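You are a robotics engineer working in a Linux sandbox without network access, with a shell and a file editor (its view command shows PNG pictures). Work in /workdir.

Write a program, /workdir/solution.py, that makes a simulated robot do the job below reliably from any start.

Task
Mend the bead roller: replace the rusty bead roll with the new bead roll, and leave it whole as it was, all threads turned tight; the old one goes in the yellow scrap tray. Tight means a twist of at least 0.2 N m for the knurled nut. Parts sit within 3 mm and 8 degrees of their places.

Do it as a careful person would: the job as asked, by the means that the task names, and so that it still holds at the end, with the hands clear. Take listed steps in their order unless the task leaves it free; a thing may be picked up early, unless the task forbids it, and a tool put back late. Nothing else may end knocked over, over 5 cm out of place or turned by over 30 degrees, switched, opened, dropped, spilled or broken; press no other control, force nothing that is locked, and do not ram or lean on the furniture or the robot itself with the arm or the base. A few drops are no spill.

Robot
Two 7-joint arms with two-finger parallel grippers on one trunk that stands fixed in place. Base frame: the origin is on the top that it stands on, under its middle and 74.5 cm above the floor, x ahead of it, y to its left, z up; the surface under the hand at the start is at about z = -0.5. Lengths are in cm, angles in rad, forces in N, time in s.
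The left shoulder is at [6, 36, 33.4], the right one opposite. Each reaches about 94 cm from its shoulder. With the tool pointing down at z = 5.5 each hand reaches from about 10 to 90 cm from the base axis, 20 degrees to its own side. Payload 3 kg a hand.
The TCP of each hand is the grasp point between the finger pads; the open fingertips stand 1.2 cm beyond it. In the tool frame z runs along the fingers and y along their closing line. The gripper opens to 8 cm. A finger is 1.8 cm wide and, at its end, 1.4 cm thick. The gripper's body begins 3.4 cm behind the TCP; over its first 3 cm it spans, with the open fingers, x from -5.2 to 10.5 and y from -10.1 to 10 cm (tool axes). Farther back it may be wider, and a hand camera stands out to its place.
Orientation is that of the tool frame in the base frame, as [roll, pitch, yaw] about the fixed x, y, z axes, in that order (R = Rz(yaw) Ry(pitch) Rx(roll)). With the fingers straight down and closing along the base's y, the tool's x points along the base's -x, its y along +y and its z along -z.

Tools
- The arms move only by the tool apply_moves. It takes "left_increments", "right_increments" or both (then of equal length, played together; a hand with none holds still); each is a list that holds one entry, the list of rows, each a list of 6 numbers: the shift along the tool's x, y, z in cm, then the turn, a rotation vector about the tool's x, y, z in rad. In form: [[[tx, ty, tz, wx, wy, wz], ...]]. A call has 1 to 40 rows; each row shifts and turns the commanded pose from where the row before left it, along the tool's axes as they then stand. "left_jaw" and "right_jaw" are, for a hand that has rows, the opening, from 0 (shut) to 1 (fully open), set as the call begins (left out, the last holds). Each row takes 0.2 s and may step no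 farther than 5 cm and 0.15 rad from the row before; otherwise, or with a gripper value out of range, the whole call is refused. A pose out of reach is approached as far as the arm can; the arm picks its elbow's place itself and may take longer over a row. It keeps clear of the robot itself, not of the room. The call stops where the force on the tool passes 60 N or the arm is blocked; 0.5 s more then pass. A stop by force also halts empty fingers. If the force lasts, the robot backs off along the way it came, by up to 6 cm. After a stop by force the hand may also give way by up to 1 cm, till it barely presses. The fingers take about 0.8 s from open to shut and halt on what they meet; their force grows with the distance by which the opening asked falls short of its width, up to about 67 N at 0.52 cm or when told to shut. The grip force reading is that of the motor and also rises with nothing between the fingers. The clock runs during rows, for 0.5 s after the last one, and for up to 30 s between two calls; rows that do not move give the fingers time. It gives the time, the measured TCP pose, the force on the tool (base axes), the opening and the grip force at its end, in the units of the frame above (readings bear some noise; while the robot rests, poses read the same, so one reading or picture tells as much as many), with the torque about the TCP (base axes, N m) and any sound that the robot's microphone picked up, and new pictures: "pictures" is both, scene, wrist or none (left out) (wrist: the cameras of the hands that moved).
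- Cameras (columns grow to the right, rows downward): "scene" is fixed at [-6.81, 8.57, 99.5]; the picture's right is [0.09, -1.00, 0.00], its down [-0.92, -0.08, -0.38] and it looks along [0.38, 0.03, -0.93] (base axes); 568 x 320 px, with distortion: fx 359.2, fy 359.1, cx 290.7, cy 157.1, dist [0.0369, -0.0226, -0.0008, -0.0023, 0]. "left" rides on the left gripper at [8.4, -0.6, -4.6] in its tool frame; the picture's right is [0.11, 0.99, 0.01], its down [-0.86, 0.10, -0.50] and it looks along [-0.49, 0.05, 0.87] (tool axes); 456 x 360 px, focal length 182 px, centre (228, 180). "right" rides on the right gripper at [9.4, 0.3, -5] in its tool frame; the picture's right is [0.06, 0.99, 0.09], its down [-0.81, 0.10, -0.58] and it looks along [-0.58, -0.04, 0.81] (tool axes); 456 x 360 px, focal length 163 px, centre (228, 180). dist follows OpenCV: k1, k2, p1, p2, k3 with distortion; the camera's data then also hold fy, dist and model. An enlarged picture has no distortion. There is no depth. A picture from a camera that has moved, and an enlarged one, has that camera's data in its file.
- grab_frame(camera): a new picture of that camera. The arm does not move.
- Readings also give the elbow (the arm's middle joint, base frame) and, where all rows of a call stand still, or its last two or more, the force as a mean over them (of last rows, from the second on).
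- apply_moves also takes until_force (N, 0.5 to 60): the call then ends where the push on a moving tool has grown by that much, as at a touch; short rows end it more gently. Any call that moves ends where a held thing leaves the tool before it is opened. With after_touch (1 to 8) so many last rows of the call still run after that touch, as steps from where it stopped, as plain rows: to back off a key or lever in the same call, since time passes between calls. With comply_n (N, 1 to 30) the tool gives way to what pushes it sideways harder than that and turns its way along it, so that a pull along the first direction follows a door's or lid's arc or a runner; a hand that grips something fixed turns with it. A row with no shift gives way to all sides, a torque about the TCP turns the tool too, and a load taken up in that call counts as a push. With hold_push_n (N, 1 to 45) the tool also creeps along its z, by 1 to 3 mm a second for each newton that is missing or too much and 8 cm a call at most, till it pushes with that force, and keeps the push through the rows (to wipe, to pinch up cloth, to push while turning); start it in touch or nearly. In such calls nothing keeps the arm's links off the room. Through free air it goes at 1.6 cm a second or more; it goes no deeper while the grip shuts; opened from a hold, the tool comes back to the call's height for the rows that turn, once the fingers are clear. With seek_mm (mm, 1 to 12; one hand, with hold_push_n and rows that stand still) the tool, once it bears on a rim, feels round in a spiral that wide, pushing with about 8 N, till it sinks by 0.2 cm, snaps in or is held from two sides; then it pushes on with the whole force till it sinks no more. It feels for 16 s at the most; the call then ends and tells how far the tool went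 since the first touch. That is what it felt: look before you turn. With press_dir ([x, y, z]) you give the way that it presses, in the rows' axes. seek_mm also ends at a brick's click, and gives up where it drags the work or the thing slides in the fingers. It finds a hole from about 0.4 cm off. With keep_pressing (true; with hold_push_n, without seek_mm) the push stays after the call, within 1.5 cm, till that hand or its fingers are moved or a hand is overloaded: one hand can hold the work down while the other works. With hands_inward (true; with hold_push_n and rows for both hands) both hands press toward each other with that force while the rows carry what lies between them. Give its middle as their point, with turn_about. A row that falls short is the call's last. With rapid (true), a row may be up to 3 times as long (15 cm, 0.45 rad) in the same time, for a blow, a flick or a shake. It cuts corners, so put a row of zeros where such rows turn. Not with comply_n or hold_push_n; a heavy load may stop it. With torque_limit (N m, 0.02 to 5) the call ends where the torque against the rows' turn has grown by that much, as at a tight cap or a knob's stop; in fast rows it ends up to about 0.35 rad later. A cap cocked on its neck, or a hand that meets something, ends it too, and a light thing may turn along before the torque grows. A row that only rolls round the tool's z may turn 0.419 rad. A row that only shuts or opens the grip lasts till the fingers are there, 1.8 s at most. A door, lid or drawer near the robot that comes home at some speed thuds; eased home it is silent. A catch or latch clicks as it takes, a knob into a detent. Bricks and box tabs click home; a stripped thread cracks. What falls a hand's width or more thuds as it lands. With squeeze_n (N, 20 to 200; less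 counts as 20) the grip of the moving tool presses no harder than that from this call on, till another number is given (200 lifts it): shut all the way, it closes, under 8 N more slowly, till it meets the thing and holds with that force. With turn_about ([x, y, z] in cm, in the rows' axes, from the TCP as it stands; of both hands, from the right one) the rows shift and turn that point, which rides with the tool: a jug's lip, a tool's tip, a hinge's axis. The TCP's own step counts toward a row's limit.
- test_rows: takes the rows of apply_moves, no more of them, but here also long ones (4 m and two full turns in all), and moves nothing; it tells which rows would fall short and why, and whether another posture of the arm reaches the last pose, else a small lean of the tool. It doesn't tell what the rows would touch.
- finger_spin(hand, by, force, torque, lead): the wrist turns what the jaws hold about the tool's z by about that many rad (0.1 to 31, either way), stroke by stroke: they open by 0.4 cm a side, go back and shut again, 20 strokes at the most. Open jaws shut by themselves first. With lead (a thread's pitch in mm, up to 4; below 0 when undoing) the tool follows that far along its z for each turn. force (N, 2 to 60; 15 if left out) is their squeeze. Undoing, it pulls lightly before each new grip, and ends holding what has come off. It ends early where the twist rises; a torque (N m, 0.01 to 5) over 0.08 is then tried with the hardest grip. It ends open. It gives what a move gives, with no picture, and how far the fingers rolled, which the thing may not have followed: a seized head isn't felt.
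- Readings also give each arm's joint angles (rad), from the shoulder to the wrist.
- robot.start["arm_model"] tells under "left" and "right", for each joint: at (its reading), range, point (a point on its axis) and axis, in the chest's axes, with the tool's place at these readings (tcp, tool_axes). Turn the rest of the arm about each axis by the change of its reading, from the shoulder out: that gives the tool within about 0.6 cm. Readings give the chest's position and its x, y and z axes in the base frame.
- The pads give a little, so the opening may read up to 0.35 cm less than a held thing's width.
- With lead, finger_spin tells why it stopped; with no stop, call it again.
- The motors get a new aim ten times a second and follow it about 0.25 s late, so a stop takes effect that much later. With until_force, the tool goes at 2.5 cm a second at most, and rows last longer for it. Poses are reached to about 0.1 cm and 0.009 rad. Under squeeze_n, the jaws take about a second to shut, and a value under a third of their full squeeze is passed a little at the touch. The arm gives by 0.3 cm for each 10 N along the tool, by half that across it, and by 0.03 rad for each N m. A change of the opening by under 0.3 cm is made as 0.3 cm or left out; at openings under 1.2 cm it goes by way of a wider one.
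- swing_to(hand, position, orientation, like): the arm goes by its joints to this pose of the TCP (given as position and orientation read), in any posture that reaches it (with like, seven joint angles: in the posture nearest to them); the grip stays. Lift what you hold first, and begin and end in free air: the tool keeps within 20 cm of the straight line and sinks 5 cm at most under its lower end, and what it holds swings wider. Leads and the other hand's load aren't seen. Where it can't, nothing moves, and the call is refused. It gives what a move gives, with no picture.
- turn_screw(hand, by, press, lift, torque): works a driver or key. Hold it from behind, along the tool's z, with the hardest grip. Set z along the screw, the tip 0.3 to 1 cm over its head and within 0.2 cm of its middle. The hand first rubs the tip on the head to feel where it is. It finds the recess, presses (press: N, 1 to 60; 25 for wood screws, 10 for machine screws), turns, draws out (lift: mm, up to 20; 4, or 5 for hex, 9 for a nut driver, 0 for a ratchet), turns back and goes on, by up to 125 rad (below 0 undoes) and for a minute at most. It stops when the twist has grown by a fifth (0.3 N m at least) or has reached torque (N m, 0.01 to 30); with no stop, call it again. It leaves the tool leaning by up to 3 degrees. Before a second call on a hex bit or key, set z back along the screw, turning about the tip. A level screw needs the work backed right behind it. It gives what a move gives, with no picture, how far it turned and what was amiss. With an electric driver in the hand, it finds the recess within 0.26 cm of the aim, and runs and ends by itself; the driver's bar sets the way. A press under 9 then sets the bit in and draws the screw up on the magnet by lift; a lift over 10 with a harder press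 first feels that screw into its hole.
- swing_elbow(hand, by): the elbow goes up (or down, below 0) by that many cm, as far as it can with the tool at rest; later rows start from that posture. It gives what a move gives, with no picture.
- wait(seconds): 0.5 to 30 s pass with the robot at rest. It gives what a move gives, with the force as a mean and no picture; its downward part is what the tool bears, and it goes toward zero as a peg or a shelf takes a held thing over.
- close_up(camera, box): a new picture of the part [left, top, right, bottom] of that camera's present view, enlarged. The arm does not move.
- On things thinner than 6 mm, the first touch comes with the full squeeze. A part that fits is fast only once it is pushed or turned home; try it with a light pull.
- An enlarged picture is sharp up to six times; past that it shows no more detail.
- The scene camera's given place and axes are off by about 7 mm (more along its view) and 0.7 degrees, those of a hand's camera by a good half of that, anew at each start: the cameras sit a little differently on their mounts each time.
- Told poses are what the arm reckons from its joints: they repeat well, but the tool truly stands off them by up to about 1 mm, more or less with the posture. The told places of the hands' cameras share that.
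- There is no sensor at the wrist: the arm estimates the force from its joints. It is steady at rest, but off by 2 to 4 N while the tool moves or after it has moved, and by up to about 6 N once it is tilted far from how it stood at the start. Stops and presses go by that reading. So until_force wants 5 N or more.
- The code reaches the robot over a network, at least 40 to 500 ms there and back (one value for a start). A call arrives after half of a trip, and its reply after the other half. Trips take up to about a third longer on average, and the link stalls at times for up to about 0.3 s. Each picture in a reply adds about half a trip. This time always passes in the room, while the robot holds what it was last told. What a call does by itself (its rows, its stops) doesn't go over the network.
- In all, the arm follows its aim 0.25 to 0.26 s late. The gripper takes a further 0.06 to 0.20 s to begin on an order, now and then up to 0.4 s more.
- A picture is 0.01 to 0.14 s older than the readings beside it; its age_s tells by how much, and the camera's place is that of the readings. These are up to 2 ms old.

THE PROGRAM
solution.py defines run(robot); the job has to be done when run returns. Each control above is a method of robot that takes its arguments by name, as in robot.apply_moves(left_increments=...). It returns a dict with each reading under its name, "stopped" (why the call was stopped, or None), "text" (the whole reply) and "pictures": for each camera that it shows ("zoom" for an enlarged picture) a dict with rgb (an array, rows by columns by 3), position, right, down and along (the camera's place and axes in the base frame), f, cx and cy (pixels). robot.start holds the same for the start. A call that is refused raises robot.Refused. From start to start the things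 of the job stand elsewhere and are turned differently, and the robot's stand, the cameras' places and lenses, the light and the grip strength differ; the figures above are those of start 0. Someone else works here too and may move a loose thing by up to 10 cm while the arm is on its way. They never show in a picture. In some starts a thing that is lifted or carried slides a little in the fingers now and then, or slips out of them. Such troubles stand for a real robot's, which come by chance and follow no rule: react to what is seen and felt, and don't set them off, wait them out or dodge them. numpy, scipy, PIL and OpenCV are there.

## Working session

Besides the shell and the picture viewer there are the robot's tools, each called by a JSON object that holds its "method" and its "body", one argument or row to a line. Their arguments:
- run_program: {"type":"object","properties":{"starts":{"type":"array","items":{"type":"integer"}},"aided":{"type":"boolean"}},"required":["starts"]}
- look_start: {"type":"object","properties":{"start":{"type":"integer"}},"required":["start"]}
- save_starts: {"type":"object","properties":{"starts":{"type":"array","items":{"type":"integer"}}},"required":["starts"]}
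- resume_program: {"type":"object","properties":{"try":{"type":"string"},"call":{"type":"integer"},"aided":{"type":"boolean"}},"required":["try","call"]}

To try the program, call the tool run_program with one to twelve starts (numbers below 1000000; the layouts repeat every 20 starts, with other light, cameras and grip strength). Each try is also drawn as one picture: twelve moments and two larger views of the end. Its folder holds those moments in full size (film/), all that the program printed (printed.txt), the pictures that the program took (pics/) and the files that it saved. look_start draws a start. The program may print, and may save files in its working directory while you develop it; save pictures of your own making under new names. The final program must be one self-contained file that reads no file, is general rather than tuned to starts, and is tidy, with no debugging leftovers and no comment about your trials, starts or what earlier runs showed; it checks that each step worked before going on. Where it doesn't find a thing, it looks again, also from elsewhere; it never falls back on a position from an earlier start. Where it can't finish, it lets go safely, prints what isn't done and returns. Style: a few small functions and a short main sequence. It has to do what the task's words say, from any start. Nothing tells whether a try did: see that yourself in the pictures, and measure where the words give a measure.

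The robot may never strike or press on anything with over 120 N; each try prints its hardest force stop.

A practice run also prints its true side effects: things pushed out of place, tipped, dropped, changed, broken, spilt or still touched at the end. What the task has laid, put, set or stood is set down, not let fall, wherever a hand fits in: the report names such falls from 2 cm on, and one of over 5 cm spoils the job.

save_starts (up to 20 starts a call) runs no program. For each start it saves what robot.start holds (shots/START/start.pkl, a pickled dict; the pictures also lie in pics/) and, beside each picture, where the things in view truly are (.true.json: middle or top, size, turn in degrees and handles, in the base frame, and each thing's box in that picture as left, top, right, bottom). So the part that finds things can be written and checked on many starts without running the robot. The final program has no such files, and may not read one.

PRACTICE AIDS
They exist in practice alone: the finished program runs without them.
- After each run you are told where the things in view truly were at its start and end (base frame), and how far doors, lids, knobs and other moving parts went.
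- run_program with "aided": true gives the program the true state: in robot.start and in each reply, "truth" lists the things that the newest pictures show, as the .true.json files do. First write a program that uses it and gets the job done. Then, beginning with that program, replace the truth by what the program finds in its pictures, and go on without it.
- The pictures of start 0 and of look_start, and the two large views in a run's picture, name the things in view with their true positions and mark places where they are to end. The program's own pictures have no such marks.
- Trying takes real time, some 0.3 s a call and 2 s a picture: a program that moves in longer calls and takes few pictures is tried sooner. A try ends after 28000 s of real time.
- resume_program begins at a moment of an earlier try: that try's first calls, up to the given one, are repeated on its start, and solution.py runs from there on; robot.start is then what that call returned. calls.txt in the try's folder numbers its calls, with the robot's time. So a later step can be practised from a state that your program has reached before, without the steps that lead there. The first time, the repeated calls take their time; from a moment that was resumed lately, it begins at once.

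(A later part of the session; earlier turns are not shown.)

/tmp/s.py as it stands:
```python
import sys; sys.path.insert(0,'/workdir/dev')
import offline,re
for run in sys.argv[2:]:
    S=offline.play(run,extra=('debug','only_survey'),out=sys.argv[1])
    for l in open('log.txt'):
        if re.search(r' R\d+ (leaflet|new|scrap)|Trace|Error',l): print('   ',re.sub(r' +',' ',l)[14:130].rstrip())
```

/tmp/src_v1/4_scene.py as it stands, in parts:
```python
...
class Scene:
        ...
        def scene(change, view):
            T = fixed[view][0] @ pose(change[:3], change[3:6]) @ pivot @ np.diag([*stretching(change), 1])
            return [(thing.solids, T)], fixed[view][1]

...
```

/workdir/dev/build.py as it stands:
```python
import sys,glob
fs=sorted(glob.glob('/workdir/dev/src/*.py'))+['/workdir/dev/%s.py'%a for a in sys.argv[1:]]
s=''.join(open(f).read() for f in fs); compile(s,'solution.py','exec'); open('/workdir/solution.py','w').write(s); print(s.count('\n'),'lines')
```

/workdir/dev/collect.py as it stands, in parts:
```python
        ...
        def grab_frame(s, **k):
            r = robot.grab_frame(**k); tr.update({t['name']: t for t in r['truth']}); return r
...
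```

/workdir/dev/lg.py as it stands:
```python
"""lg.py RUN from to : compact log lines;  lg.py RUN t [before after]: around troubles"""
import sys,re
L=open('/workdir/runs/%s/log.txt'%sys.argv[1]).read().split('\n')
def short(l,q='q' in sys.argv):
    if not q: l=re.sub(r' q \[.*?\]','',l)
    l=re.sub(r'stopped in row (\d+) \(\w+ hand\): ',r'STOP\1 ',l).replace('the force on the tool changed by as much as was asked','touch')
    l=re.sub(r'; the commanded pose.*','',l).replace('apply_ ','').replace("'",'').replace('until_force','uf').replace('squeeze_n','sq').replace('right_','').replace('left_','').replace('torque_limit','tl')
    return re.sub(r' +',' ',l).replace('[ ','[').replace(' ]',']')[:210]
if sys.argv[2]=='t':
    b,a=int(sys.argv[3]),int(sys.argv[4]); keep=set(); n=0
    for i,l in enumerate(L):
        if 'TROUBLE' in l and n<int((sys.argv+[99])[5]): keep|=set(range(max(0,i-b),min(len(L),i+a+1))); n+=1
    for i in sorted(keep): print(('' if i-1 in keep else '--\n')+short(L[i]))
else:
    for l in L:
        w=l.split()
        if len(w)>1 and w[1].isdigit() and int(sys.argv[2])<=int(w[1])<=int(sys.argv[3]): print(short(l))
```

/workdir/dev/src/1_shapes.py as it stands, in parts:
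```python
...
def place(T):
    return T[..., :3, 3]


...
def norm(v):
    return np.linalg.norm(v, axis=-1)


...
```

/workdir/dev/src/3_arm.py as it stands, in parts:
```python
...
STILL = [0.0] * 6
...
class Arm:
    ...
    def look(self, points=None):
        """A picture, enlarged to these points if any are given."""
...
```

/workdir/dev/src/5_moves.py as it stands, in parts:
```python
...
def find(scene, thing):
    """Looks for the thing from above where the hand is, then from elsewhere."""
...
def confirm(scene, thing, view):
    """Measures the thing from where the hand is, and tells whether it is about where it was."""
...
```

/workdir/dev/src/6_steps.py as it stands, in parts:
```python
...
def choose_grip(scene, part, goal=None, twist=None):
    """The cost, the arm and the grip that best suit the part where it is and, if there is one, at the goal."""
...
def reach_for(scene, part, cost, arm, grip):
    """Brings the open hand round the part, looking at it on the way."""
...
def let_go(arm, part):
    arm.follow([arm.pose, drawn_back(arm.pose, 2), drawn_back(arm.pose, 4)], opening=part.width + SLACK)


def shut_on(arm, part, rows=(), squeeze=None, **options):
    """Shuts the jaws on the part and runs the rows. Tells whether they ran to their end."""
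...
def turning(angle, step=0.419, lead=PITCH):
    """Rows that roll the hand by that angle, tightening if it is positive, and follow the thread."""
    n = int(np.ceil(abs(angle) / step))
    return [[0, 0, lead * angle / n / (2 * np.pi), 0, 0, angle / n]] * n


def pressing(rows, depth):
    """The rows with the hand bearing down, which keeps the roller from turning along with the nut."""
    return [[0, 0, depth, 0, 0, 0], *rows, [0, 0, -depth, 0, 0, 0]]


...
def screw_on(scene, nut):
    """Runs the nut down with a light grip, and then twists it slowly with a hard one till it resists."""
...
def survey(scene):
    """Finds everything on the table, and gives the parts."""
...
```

```bash
cd /workdir && cat > dev/torque.py <<'EOF'
def mend(scene, steps):
    nuts = survey(scene)[0]
    for nut, press in zip(nuts, (0.3, 1.0)):
        arm = scene.arms[0]
        def rel():
            t = arm.robot.grab_frame(camera='scene')['truth'] + arm.robot.grab_frame(camera=arm.name)['truth']
            n = min((x for x in t if x['name'] == 'knurled nut'), key=lambda x: norm(x['centre'] - place(nut.pose)))
            f = [x for x in t if x['name'] == 'bead roller frame'][0]
            return '%d/%d%s' % ((n['yaw'] - f['yaw'] + 180) % 360 - 180, f['yaw'], '?' * int(norm(n['centre'] - place(nut.pose)) > 3))
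        out = [rel()]
        try: screw_on(scene, nut)
        except Trouble as t: print(t)
        out.append(rel())
        reach_for(scene, nut, *choose_grip(scene, nut, twist=0))
        for _ in range(2):
            shut_on(arm, nut, pressing([STILL] * 2 + turning(0.2) + [STILL] * 2, press), squeeze=200)
            out.append(rel())
        let_go(arm, nut); out.append(rel()); print(press, *out)
        confirm(scene, scene.frame, arm.look()) or find(scene, scene.frame)
def withdraw(scene): pass
EOF
python3 dev/build.py debug torque; python3 dev/lg.py 027_start26 30 42 q | grep -v ' > ' | sed -E 's/q \[.* (\S+)\]/q7 \1/; s/the torque grew by the amount asked//' | cut -c1-150
```

```text
1474 lines
 58.4 30 m010 knurled nut OK bead sc [0.87 1.] d [-0.01 0.02 -0.02] [-0.0, -0.0, -0.003] ERR [0.07 -0. 0.08] yaw -1 tilt 0/0 0.0s
 62.8 31 . r 8 {uf: 9} [34.96 -6.2 10.91] F [-1.6 0.6 -0.6] Mz 0.2 w 3.95 q7 -2.68 
 66.0 32 . r 12 {sq: 20, tl: 0.3, jaw: 0.0} [35.03 -6.22 10.76] F [-0.2 0.8 0.7] Mz 0.1 w 2.75 q7 -1.99 STOP6 
 74.0 33 . r 23 {sq: 200, tl: 0.5, jaw: 0.0} [35. -6.17 10.72] F [-0.2 0.3 -1.5] Mz 0.13 w 2.67 q7 -1.68 
 77.0 34 . r 5 {jaw: 0.5} [34.96 -6.25 10.96] F [-1.3 1. 0.1] Mz 0.01 w 3.98 q7 -2.62 
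 80.0 35 . r 12 {sq: 20, tl: 0.3, jaw: 0.0} [35.04 -6.17 10.79] F [-0.8 1.1 0.4] Mz 0.2 w 2.85 q7 -2.19 STOP5 
 86.8 36 . r 23 {sq: 200, tl: 0.5, jaw: 0.0} [35.02 -6.19 10.75] F [-1.3 3.9 0.2] Mz 0.3 w 2.77 q7 -1.91 
 88.9 37 . r 4 {jaw: 0.5} [34.98 -6.17 11.] F [-1.5 0.7 0.6] Mz 0.16 w 3.98 q7 -2.61 
 91.8 38 . r 12 {sq: 20, tl: 0.3, jaw: 0.0} [35.01 -6.13 10.87] F [0.4 0.1 -0.6] Mz 0.17 w 2.8 q7 -2.37 STOP4 
 100.2 39 . r 23 {sq: 200, tl: 0.5, jaw: 0.0} [35.07 -6.08 10.81] F [1.7 2.8 0.5] Mz 0.14 w 2.67 q7 -2.08 
 102.2 40 . r 4 {jaw: 0.5} [35.03 -6.13 10.93] F [-0.6 1.1 -0.3] Mz 0.07 w 3.98 q7 -2.62 
 104.9 41 . r 12 {sq: 20, tl: 0.3, jaw: 0.0} [35.07 -6.05 10.85] F [-0.9 2.2 -0.1] Mz 0.17 w 2.85 q7 -2.6 STOP4 
 108.3 42 . r 23 {sq: 200, tl: 0.5, jaw: 0.0} [35.08 -5.98 10.8] F [-2.5 -0.9 2.] Mz 0.13 w 2.77 q7 -2.52 STOP8 
```

{"method": "run_program", "body": {
  "starts": [8,26],
  "aided": true
}}

```text
start 8: the program ran to its end; ended at 197 s after 141 calls; force stops 0; side effects: none; picture: runs/028_start8/film.png
truly, at the start (base frame, cm): bead roller frame middle [23.2, 11.6, 5.0], turned -159.0 degrees; new bead roll middle [25.7, 43.4, 2.6], turned -156.0 degrees; bridge bar middle [23.2, 11.6, 9.2], turned -159.0 degrees; knurled nut middle [30.4, 14.4, 10.5], turned -30.0 degrees; knurled nut middle [15.9, 8.8, 10.5], turned 3.0 degrees; yellow scrap tray top [31.7, -12.9, 0.1], turned -89.0 degrees; bead roller leaflet middle [52.9, 8.8, 13.0], turned -85.0 degrees
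truly, at the end (base frame, cm): bead roller frame middle [23.9, 11.9, 5.0], turned 171.0 degrees; new bead roll middle [25.7, 43.4, 2.6], turned -156.0 degrees; bridge bar middle [23.9, 11.9, 9.2], turned 171.0 degrees; bearing keeper middle [28.7, 11.2, 7.6], turned 171.0 degrees; knurled nut middle [31.6, 10.7, 10.3], turned 147.0 degrees; knurled nut middle [16.2, 13.1, 10.3], turned 147.0 degrees; rusty bead roll middle [23.9, 12.0, 5.8], turned 171.0 degrees; yellow scrap tray top [31.7, -12.9, 0.1], turned -89.0 degrees; bead roller leaflet middle [52.9, 8.8, 13.0], turned -85.0 degrees; scrap tray middle [31.7, -12.9, 1.1], turned -89.0 degrees; roll rest middle [22.9, 44.3, 1.4], turned -84.0 degrees; shop rag middle [42.7, 93.1, 16.8], its own corners [[37.1, 99.2, 15.9], [43.9, 101.0, 16.0], [55.0, 93.0, 18.6], [39.9, 80.7, 16.1]], 53% lying open
0.3 162/-159 -19/-159 -22/-164 -24/-174 -24/-174
1.0 129/-174 -16/-174 -22/-179 -24/171 -24/171
The bead roller is mended.
clock 196 calls 141 pics 82 real 255 cpu 26

start 26: the program ran to its end; ended at 279 s after 133 calls; force stops 0; side effects: the hand isn't clear of br nut0; picture: runs/028_start26/film.png
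truly, at the start (base frame, cm): bead roller frame middle [35.9, 1.4, 4.8], turned -97.0 degrees; new bead roll middle [35.0, 27.9, 2.4], turned 17.0 degrees; bridge bar middle [35.9, 1.4, 9.0], turned -97.0 degrees; bearing keeper middle [36.5, 6.2, 7.4], turned -97.0 degrees; knurled nut middle [36.9, 9.1, 10.0], turned -97.0 degrees; knurled nut middle [34.9, -6.2, 10.0], turned -97.0 degrees; rusty bead roll middle [35.9, 1.4, 5.6], turned -97.0 degrees; bead roller leaflet middle [57.6, 1.4, 12.7], turned -95.0 degrees; scrap tray middle [32.1, -24.5, 1.0], turned -106.0 degrees; roll rest middle [35.5, 26.8, 1.2], turned -118.0 degrees
truly, at the end (base frame, cm): bead roller frame middle [41.3, -1.1, 4.8], turned -144.0 degrees; new bead roll middle [35.0, 27.9, 2.4], turned 17.0 degrees; bridge bar middle [41.3, -1.1, 9.0], turned -144.0 degrees; bearing keeper middle [45.1, 1.7, 7.4], turned -144.0 degrees; bearing keeper middle [37.4, -3.9, 7.4], turned -144.0 degrees; knurled nut middle [47.5, 3.4, 10.0], turned -158.0 degrees; knurled nut middle [35.0, -5.6, 10.0], turned -164.0 degrees; rusty bead roll middle [41.3, -1.1, 5.5], turned -144.0 degrees; yellow scrap tray top [32.1, -24.5, -0.1], turned -106.0 degrees; bead roller leaflet middle [61.9, 0.6, 12.7], turned -97.0 degrees; roll rest middle [35.5, 26.8, 1.2], turned -118.0 degrees; scrap tray middle [32.1, -24.5, 1.0], turned -106.0 degrees
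the bead roller was not where it had been
0.3 0/-97 -21/-126 -20/-136 -20/-143 -20/-143
Giving up: the fingers missed the knurled nut. Not done: the whole job.
clock 278 calls 133 pics 74 real 306 cpu 23
```

```bash
cd /workdir && wc -l dev/src/* && cat dev/src/1_*.py dev/src/2_*.py
```

```text
  300 dev/src/1_shapes.py
  205 dev/src/2_pictures.py
  116 dev/src/3_arm.py
  208 dev/src/4_scene.py
  147 dev/src/5_moves.py
  372 dev/src/6_steps.py
 1348 total
"""Mend the bead roller: take it apart, scrap the rusty roll, fit the new one and put it together again.

Every thing has a shape of convex pieces. It is found by its colour and measured by laying the edges of that shape
on the pictures of the hand cameras. Lengths are in cm, angles in rad.
"""
import contextlib
import itertools
from functools import cached_property

import cv2
import numpy as np
from scipy.spatial import ConvexHull, cKDTree
from scipy.spatial.transform import Rotation


class Trouble(Exception):
    """A step has not worked."""


# ---------------------------------------------------------------- poses

def pose(at=(0, 0, 0), turn=(0, 0, 0)):
    """A 4x4 pose from a place and a rotation vector or matrix."""
    T = np.eye(4)
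    T[:3, :3] = turn if np.ndim(turn) == 2 else cv2.Rodrigues(np.array(turn, float))[0]
    T[:3, 3] = at
    return T


def level(at, yaw):
    return pose(at, (0, 0, yaw))


def pointing(at, yaw, pitch=0.0):
    """A hand pose with the fingers down. The camera is on the side that yaw points to; pitch raises that side."""
    return level(at, yaw) @ pose(turn=(np.pi, 0, 0)) @ pose(turn=(0, pitch, 0))


def raised(T, by):
    return pose((0, 0, by)) @ T


def drawn_back(hand, by):
    return hand @ pose((0, 0, -by))


def inv(T):
    return np.linalg.inv(T)


def apply(T, points):
    """The points as moved by a pose, or by each of many poses."""
    shift = T[:3, 3] if T.ndim == 2 else T[:, None, :3, 3]
    return np.asarray(points, float) @ np.swapaxes(T[..., :3, :3], -1, -2) + shift


def place(T):
    return T[..., :3, 3]


def heading(T):
    return np.arctan2(T[..., 1, 0], T[..., 0, 0])


def lean(hand):
    """The angle between the fingers and straight down."""
    return np.arccos(np.clip(-hand[..., 2, 2], -1, 1))


def tilt(T):
    """The angle between a thing's own z and straight up."""
    return np.pi - lean(T)


def turn_of(T):
    return Rotation.from_matrix(T[:3, :3]).as_rotvec()


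def norm(v):
    return np.linalg.norm(v, axis=-1)


def unit(v):
    return v / (norm(v)[..., None] + 1e-12)


def wrap(angle):
    return (angle + np.pi) % (2 * np.pi) - np.pi


# ---------------------------------------------------------------- shapes

class Solid:
    """A convex piece of a thing: its faces, and its edges with the two faces that meet there."""

    def __init__(self, points):
        self.points = np.array(points, float)
        hull = ConvexHull(self.points)
        faces = hull.equations
        self.faces = np.unique(faces.round(4), axis=0)
        i, k = np.nonzero(hull.neighbors > np.arange(len(faces))[:, None])
        j = hull.neighbors[i, k]
        bend = np.sum(faces[i, :3] * faces[j, :3], axis=1)
        i, j, k, bend = (a[bend < 0.99999] for a in (i, j, k, bend))
        self.starts = self.points[hull.simplices[i, k - 1]]
        self.spans = self.points[hull.simplices[i, k - 2]] - self.starts
        self.sides, self.sharp = np.stack([faces[i], faces[j]]), bend < 0.75

    def outline(self, eye, spacing):
        """Points and directions along the edges that show from the eye."""
        front = (self.sides @ np.append(eye, 1) > 0).sum(axis=0)
        shown = (front == 1) | ((front == 2) & self.sharp)
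        starts, spans = self.starts[shown], self.spans[shown]
        ends = np.cumsum(np.append(0, norm(spans)))
        along = np.arange(spacing / 2, ends[-1], spacing)
        n = np.searchsorted(ends, along) - 1
        return starts[n] + unit(spans[n]) * (along - ends[n])[:, None], unit(spans[n])

    def hides(self, eye, points, margin=0.01):
        height = self.faces[:, :3] @ eye + self.faces[:, 3] - margin
        rate = (points - eye) @ self.faces[:, :3].T + 1e-12
        t = -height / rate
        return np.where(rate < 0, t, 0).max(axis=1).clip(0) < np.where(rate > 0, t, 1).min(axis=1).clip(None, 1)

    def distance(self, points):
        return (points @ self.faces[:, :3].T + self.faces[:, 3]).max(axis=-1)

    def skin(self, spacing):
        """Points spread over the surface."""
        low, high = self.points.min(axis=0), self.points.max(axis=0)
        grid = box(*[np.linspace(a, b, int((b - a) / spacing) + 2) for a, b in zip(low, high)])
        heights = grid @ self.faces[:, :3].T + self.faces[:, 3]
        depth = heights.max(axis=1)
        return (grid - depth[:, None] * self.faces[heights.argmax(axis=1), :3])[abs(depth) < spacing / 2]


def box(x, y, z):
    """All points with these coordinates; a single number stands for minus and plus that much."""
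    return np.array(list(itertools.product(*[(-a, a) if np.isscalar(a) else a for a in (x, y, z)])), float)


def prism(xs, section):
    return np.array([(x, y, z) for x in xs for y, z in section], float)


def upright(profile, x=0.0, y=0.0):
    """Points of a turned piece, from (height, radius) pairs."""
    angles = np.linspace(0, 2 * np.pi, 36, endpoint=False)
    return np.array([(x + r * np.cos(a), y + r * np.sin(a), h) for h, r in profile for a in angles])


def lying(profile, z=0.0):
    return upright(profile, x=z)[:, ::-1]


def mirrored(pieces, axis=0):
    return pieces + [p * np.where(np.arange(3) == axis, -1, 1) for p in pieces]


def hole(z, radius, x=0.0, y=0.0):
    """A thin disc that stands for the rim of a hole."""
    return upright([(z - 0.1, radius), (z + 0.015, radius)], x, y)


# The proportions of the things. Their size is measured in the pictures. A first piece is what others may lie on.
CHEEK = prism((4.3, 5.7), [(0.64, 1.2), (3, 1.2), (3, 5.7), (2.2, 8), (0.79, 8), (0.64, 7.85)])
FRAME = [box(10, 5.5, (0, 1.2))] + mirrored(mirrored([CHEEK, hole(1.2, 0.45, 8.6, 4.1)], 1) + [
    box((4.3, 5.7), 0.64, (1.2, 5.7)), lying([(0.6, 1.6), (3.5, 1.6)], 3),
    upright([(1.2, 0.8), (9.4, 0.8)], 8), upright([(9.4, 0.39), (10.85, 0.39), (11, 0.28)], 8)])
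ROLL = [lying([(-3.5, 1.6), (3.5, 1.6)]), lying([(-0.45, 1.6), (-0.12, 1.85), (0.12, 1.85), (0.45, 1.6)]),
        lying([(-4.2, 0.8), (4.2, 0.8)]), lying([(-6, 0.52), (-5.9, 0.6), (5.9, 0.6), (6, 0.52)])]
KEEPER = [box(1.035, 1.36, (1.03, 2.39)), box(0.7, 0.56, (0, 1.03))] + mirrored([box((0.78, 1.035), 1.07, (0.35, 1))])
BAR = [box(9.6, 1.5, (0, 0.8))] + mirrored([hole(0.8, 0.45, 8)])
NUT = [upright([(0.4, 1.46), (1.4, 1.46)]), upright([(0, 0.8), (0.4, 0.8)]), hole(1.4, 0.4)]
REST = [box(7.5, 4, (0, 1.15))] + mirrored(
    [box((4.6, 5.6), 1.55, (1.15, 2.75))] + mirrored([box((4.6, 5.6), (0.72, 1.55), (2.75, 3.55))], 1))
TRAY = ([box(9.6, 6.5, (0, 0.4))] + mirrored([box((9.2, 9.6), 6.5, (0, 3))])
        + mirrored([box(9.6, (6.1, 6.5), (0, 3))], 1))
LEAFLET = [prism((-21, 21), [(0, 0), (19.3, 0), (12.35, 26.5)])]
TRUNK = [upright([(0, 7), (100, 7)])] + mirrored([upright([(0, 8.5), (45, 10)], 6, 36)], 1)
STUD_LENGTH, PITCH = 0.8, 0.125

# The hand in tool axes. A finger's y counts from the face of its pad.
PAD, TIP = 0.28, 1.2
FINGER = [Solid(p) for p in (
    box(0.868, (0, 0.935), (-0.52, 1.01)),
    prism((-0.84, 0.84), [(0.9, -0.52), (1.447, -0.52), (1.447, 0.9), (0.9, 1.01)]),
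    np.vstack([box(0.84, (0.776, 1.569), [-0.52]), box(1.11, (1.934, 2.7), [-2.57])]))]
KNUCKLE = [Solid(box(1.15, (1.1, 2.75), (-3.6, -2)))]
PALM = [Solid(np.vstack([box(1.5, 10.1, [-3.4]), box(2.3, 10.3, (-5, -10))]))]
FITTINGS = [Solid(p) for p in (
    box((-5.2, -2.3), 1.4, (-8, -3.8)), np.vstack([box((8, 9.6), 1.5, [-3.8]), box((6.7, 10.9), 1.6, (-5, -7.5))]),
    np.vstack([box([7], 0.7, (-5.5, -7)), box([2], 0.7, (-8, -9.5))]))]
WRIST = Solid(upright([(-10, 6), (-28, 6)]))
FINGER_SKIN = np.vstack([s.skin(0.5) for s in FINGER + KNUCKLE] + [box((-0.8, 0, 0.8), (0, 0.7, 1.4), [TIP])])
HAND_SKIN = np.vstack([s.skin(0.9) for s in PALM + FITTINGS] + [WRIST.skin(3)])


class Thing:
    """A thing with its shape, and its pose on whatever carries it: the frame, a hand or the table.

    tilts: the turns, from upright, in which it may come to lie.
    """
    grounds = {"mat"}

    def __init__(self, name, colour, pieces, tilts=()):
        self.name, self.colour = name, colour
        self.carrier = self.local = None
        self.reshape(pieces)
        self.lies = [self.resting(pose(turn=turn)) for turn in ((0, 0, 0), *tilts)]

    def reshape(self, pieces):
        self.solids, self.points = [Solid(p) for p in pieces], np.vstack(pieces)
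        self.corners = box(*zip(self.points.min(axis=0), self.points.max(axis=0)))
        self.bounds, self.middle = Solid(self.corners), self.corners.mean(axis=0)
        self.span = np.ptp(self.points, axis=0).max()
        self.small = self.span < 5
        self.skin = np.vstack([s.skin(self.span / 15) for s in self.solids])

    def stretch(self, factors):
        self.reshape([s.points * factors for s in self.solids])

    def resting(self, T):
        """The pose that is turned like T, with the thing's middle over the origin and its lowest point at zero."""
        return pose(-np.append(apply(T, self.middle)[:2], apply(T, self.points)[:, 2].min())) @ T

    @property
    def lost(self):
        return self.local is None or isinstance(self.carrier, Thing) and self.carrier.lost

    @property
    def pose(self):
        return self.carrier.pose @ self.local if self.carrier else self.local

    def put(self, T, carrier=None):
        self.carrier, self.local = carrier, inv(carrier.pose) @ T if carrier else T

    def marks(self):
        """Points that should show the thing's colour, and points round it that should show the ground."""
        x, y, z = self.corners[0] - np.array([1, 1, 0]) * (0.8 + self.span / 30)
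        along = np.linspace(-1, 1, 10)
        return (self.skin[np.arange(80) * 7919 % len(self.skin)] * (0.9, 0.9, 1),
                np.vstack([box(x * along, y, [z]), box(x, y * along, [z])]))

    def gaps(self, points):
        """How far each of the points of the base frame is from the thing."""
        points = apply(inv(self.pose), points)
        gaps = self.bounds.distance(points)
        near = gaps < 3
        gaps[near] = np.min([solid.distance(points[near]) for solid in self.solids], axis=0)
        return gaps


class Leaflet(Thing):
    def marks(self):
        """It hides the ground behind it, so it is told by its front edge alone."""
        along = np.linspace(-20, 20, 20)
        return box(along, (1.2, 2), [1]), np.vstack([box(along, [-2], [0]), box((-25, -23, 23, 25), (0, 1, 2), [0])])

    def resting(self, T):
        return T


class Part(Thing):
    """A thing that has a seat on the frame.

    depth: how far it slides down into the seat. width: what the jaws span. grips: hand poses in its own axes.
    turns: the turns that leave it looking the same.
    """
    grounds = {"mat", "wood", "brass", "teal"}

    def __init__(self, name, colour, pieces, seat, depth, width, grips, tilts, turns=(pose(),)):
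        super().__init__(name, colour, pieces, tilts)
        self.seat, self.depth, self.width, self.grips, self.turns = pose(seat), depth, width, grips, turns
        self.squeeze = 30 if self.small else 45


def make_parts(size):
    """The nuts, the bar, the keepers and the rolls of a roller of this size."""
    def sized(pieces, seat, depth, width):
        return [p * size for p in pieces], np.multiply(seat, size), depth * size, width * size

    def from_above(tip_height):
        return [pointing((0, 0, tip_height + TIP), yaw) for yaw in (0, np.pi)]

    spins = [level((0, 0, 0), yaw) for yaw in np.arange(12) * np.pi / 6]
    rolls = [spin @ pose(turn=(a, 0, 0)) for spin in spins[::6] for a in np.arange(40) * np.pi / 20]
    on_barrel = [pointing((x * size, 0, 0), 0, pitch) @ pose((0, 0, -PAD))
                 for x in (1.65, -1.65, 2.5, -2.5) for pitch in (0, 0.15, 0.3, 0.45, 0.6)]
    leaning = [(0, pitch, 0) for pitch in (0.15, 0.35, 0.6)]
    toppled = [(0, np.pi / 2, 0), (0, np.pi, 0)]
    on_a_side = [(roll, 0, 0) for roll in (np.pi / 2, 1.17, 0.6)]
    nuts = [Part("knurled nut", "brass", *sized(NUT, (x, 0, 10.2), STUD_LENGTH, 2.9), from_above(0.35)[:1], toppled,
                 spins) for x in (8, -8)]
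    bar = Part("bridge bar", "teal", *sized(BAR, (0, 0, 9.4), 1.6, 3), from_above(0.2), leaning + on_a_side[:1])
    keepers = [Part("keeper", "brass", *sized(KEEPER, (x, 0, 7), 1, 2.8), from_above(size + 0.35), toppled + on_a_side)
               for x in (5, -5)]
    old, new = (Part(name, colour, *sized(ROLL, (0, 0, 6.3), 2.5, 3.2), on_barrel, leaning, rolls)
                for name, colour in (("rusty roll", "rust"), ("new roll", "grey")))
    return nuts, bar, keepers, old, new


# ---------------------------------------------------------------- pictures

# Logarithms of red and of blue over green, less those of the mat in the same picture.
COLOURS = {"mat": (0, 0), "grey": (0.15, 0.06), "teal": (-0.12, 0.12), "brass": (0.36, -0.45), "wood": (0.32, -0.13),
           "rust": (0.6, -0.2)}
LABELS, UNSEEN = [*COLOURS, "unseen"], len(COLOURS)
AHEAD, ASIDE = np.arange(4, 74), np.arange(-56, 66)
TABLE = box(AHEAD, ASIDE, [0])


def sample(image, pixels):
    return cv2.remap(image, pixels.astype(np.float32), None, cv2.INTER_LINEAR, borderMode=cv2.BORDER_REPLICATE)


def hidden(points, things, margin):
    """Which of the points lie behind one of the things; all in the camera's axes."""
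    behind = np.zeros(len(points), bool)
    for solids, T in things:
        for solid in solids:
            behind |= solid.hides(place(inv(T)), apply(inv(T), points), margin)
    return behind


def jaws(opening):
    return [level((0, 0, 0), yaw) @ pose((0, opening / 2, 0)) for yaw in (0, np.pi)]


class View:
    """A picture from a hand's camera. Its colours are read from itself, its edges from its zoom."""

    def __init__(self, picture, arm):
        self.rgb, self.arm, self.opening = np.asarray(picture["rgb"]), arm, arm.opening
        axes = np.column_stack([picture[k] for k in ("right", "down", "along")])
        self.told = pose(picture["position"], Rotation.from_matrix(axes).as_matrix())
        arm.told_mounts.append(inv(arm.pose) @ self.told)
        self.f, self.centre = picture["f"], np.array([picture["cx"], picture["cy"]]) - 0.5
        self.size = np.array(self.rgb.shape[1::-1])
        self.tone = np.sqrt(cv2.GaussianBlur(self.rgb.astype(np.float32), (0, 0), 0.7) + 4)
        self.zoom = self

    @property
    def hand(self):
        return self.told @ inv(np.mean(self.arm.told_mounts, axis=0))

    @property
    def from_base(self):
        return inv(self.hand @ self.arm.mount)

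    def pixels(self, points):
        """Where points that are given in the camera's axes lie in the picture."""
        return self.centre + self.f * points[..., :2] / points[..., 2:].clip(1e-3)

    def holds(self, pixels):
        return np.all((pixels > 3) & (pixels < self.size - 4), axis=-1)

    def own_hand(self, mount):
        """The fingers, and the rest of the hand, in the camera's axes."""
        fingers = [inv(mount) @ jaw for jaw in jaws(self.opening)]
        return [(FINGER, T) for T in fingers], [(KNUCKLE, T) for T in fingers] + [(PALM, inv(mount))]

    def pick(self, image, points, outside):
        """What an image of this view's size has at these points of the base frame."""
        pixels = self.pixels(apply(self.from_base, points))
        column, row = np.moveaxis(pixels.round().clip(0, self.size - 1).astype(int), -1, 0)
        values = image[row, column]
        values[~self.holds(pixels)] = outside
        return values

    def without(self, labels, things):
        """The labels, blanked out over the things, which are given in the camera's axes."""
        labels = labels.copy()
        for solids, T in things:
            for solid in solids:
                points = apply(T, np.vstack([solid.starts + t * solid.spans for t in np.linspace(0, 1, 12)]))
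                if (points[:, 2] > 0.5).any():
                    rim = cv2.convexHull(self.pixels(points[points[:, 2] > 0.5]).astype(np.int32))
                    cv2.polylines(cv2.fillConvexPoly(labels, rim, UNSEEN), [rim], True, UNSEEN, 5)
        return labels

    @cached_property
    def labels(self):
        """For each pixel the number of the nearest of the COLOURS. The hand and what it holds are left out."""
        logs = np.log(cv2.medianBlur(self.rgb, 3) + 8.0)
        hues = logs[..., ::2] - logs[..., 1:2]
        table = self.pick(hues, TABLE[::3], 0)
        green = np.vstack([table[table.sum(axis=1) < -0.1], [(-0.25, -0.18)]])
        mat = green[cKDTree(green).query_ball_point(green, 0.05, return_length=True).argmax()]
        labels = norm(hues[:, :, None] - mat - list(COLOURS.values())).argmin(axis=2).astype(np.uint8)
        load = [(self.arm.load.solids, inv(self.arm.mount) @ self.arm.load.local)] if self.arm.load else []
        return self.without(labels, itertools.chain(load, *self.own_hand(self.arm.mount)))

    def shows(self, colours, points, labels=None):
        """Which of the points of the base frame have one of these colours, and which have any."""
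        found = self.pick(self.labels if labels is None else labels, points, UNSEEN)
        return np.isin(LABELS, list(colours))[found], found != UNSEEN


def colour_scores(labels, thing, poses):
    """For each pose, how well the thing would cover a patch of its colour that ends at its foot, in these views."""
    inner, around = (apply(poses, points) for points in thing.marks())
    coloured, in_view = np.sum([view.shows([thing.colour], inner, labels[view]) for view in labels], axis=(0, 3))
    ground, shown = np.any([view.shows(thing.grounds - {thing.colour}, around, labels[view]) for view in labels], axis=0)
    return coloured / np.maximum(in_view + 10, 60) * np.where(shown, ground, 0.7).mean(axis=1) ** 2


def colour_votes(view, colour, points, things):
    """For each of the points in plain view, whether it has the colour. Points and things are in the camera's axes."""
    coloured, in_view = view.shows([colour], apply(inv(view.from_base), points[~hidden(points, things, 0)]))
    return coloured[in_view]


def edge_scores(view, things, moves, width):
    """For each move in the base frame, how well the edges of things[0] would then lie on contrast in the picture."""
    points, normals = edge_points(view, things, 0)
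    if not len(points):
        return np.zeros(len(moves))
    seen = apply(things[0][1], points)
    across = normals * np.maximum(1, width * view.f / seen[:, 2:])
    pixels = view.pixels(apply(view.from_base @ moves @ inv(view.from_base), seen))
    contrast = norm(sample(view.tone, pixels + across) - sample(view.tone, pixels - across))
    return np.sum(np.minimum(contrast, 2) * view.holds(pixels), axis=1)


def edge_points(view, things, which, step=5):
    """The visible edge points of things[which] in its own axes, and their normals in the picture.

    things: (solids, pose in the camera's axes) for everything that may be in the way.
    """
    solids, T = things[which]
    eye = place(inv(T))
    found = [s.outline(eye, step * norm(eye - s.points.mean(axis=0)) / view.f) for s in solids]
    points, ways = (np.concatenate(a) for a in zip(*found))
    owner = np.repeat(np.arange(len(solids)), [len(p) for p, _ in found])
    seen = apply(T, points)
    keep = view.holds(view.pixels(seen))
    for n, solid in enumerate(solids):
        test = keep & (owner != n)
        keep[test] = ~solid.hides(eye, points[test])
    keep[keep] = ~hidden(seen[keep], things[:which] + things[which + 1:], -0.03)
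    way = unit(view.pixels(apply(T, points[keep] + 0.01 * ways[keep])) - view.pixels(seen[keep]))
    return points[keep], way[:, ::-1] * [1, -1]


def nearest_edges(view, pixels, normals, reach):
    """For each pixel, how far along its normal the picture has an edge, and how much to trust it."""
    steps = np.arange(-np.ceil(reach) - 1.5, np.ceil(reach) + 2, 0.5)
    line = pixels[:, None] + steps[:, None] * normals[:, None]
    side = normals[:, None, ::-1] * [1, -1]
    tone = np.mean([sample(view.tone, line + a * side) for a in (-2, -1, 0, 1, 2)], axis=0)
    slope = norm(tone[:, 2:] - tone[:, :-2])
    before, here, after = slope[:, :-2], slope[:, 1:-1], slope[:, 2:]
    merit = np.sqrt(here) * ((here >= before) & (here > after)) * np.exp(-(steps[2:-2] / reach) ** 2)
    best = np.arange(len(pixels)), merit.argmax(axis=1)
    fine = (before[best] - after[best]) / np.minimum(before[best] - 2 * here[best] + after[best], -1e-6)
    return steps[2:-2][best[1]] + fine.clip(-1, 1) / 4, (merit[best] > 0) * np.clip(here[best] / 0.25 - 0.4, 0, 1)


def edge_votes(view, things, which):
    """For each point on a thing's edges, how far the picture bears it out, from zero to one."""
    points, normals = edge_points(view, things, which)
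    if not len(points):
        return []
    seen = apply(things[which][1], points)
    slack = max(1.0, 0.05 * view.f / np.median(seen[:, 2]))
    gaps, trust = nearest_edges(view, view.pixels(seen), normals, 3 * slack)
    return (abs(gaps) < slack) * np.minimum(2 * trust, 1)


def share(votes, if_none):
    votes = np.concatenate(votes)
    return (votes.sum() + 3 * if_none) / (len(votes) + 3)


def match(views, scene, leeway, reaches):
    """The changes to a scene that lay its edges on those in the pictures.

    scene(changes, view) gives the things to fit and the things that only hide them, in the camera's axes.
    leeway tells how large each change is likely to be; reaches are the search widths of the rounds.
    """
    basis = np.diag(leeway)[np.flatnonzero(leeway)]
    x = np.zeros(len(basis))
    for reach in reaches:
        found = []
        for view in views:
            fitted, hiding = scene(x @ basis, view)
            nudged = [scene(x @ basis + 1e-3 * change, view)[0] for change in basis]
            for n, (_, T) in enumerate(fitted):
                points, normals = edge_points(view, fitted + hiding, n)
                if len(points):
                    width = max(1.5, reach * view.f / np.median(apply(T, points)[:, 2]))
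                    pixels = view.pixels(apply(T, points))
                    moved = np.array([view.pixels(apply(other[n][1], points)) - pixels for other in nudged])
                    found.append((np.sum(moved * normals, axis=2).T * 1e3, np.full(len(points), width / 3),
                                  *nearest_edges(view, pixels, normals, width)))
        if not found:
            break
        slopes, spread, gaps, trust = (np.concatenate(a) for a in zip(*found))
        step = np.zeros(len(x))
        for _ in range(8):
            weighed = slopes.T * trust / (spread ** 2 + (gaps - slopes @ step) ** 2) / 4
            step = np.linalg.solve(weighed @ slopes + np.eye(len(x)), weighed @ gaps - x)
        x += step
    return x @ basis
```

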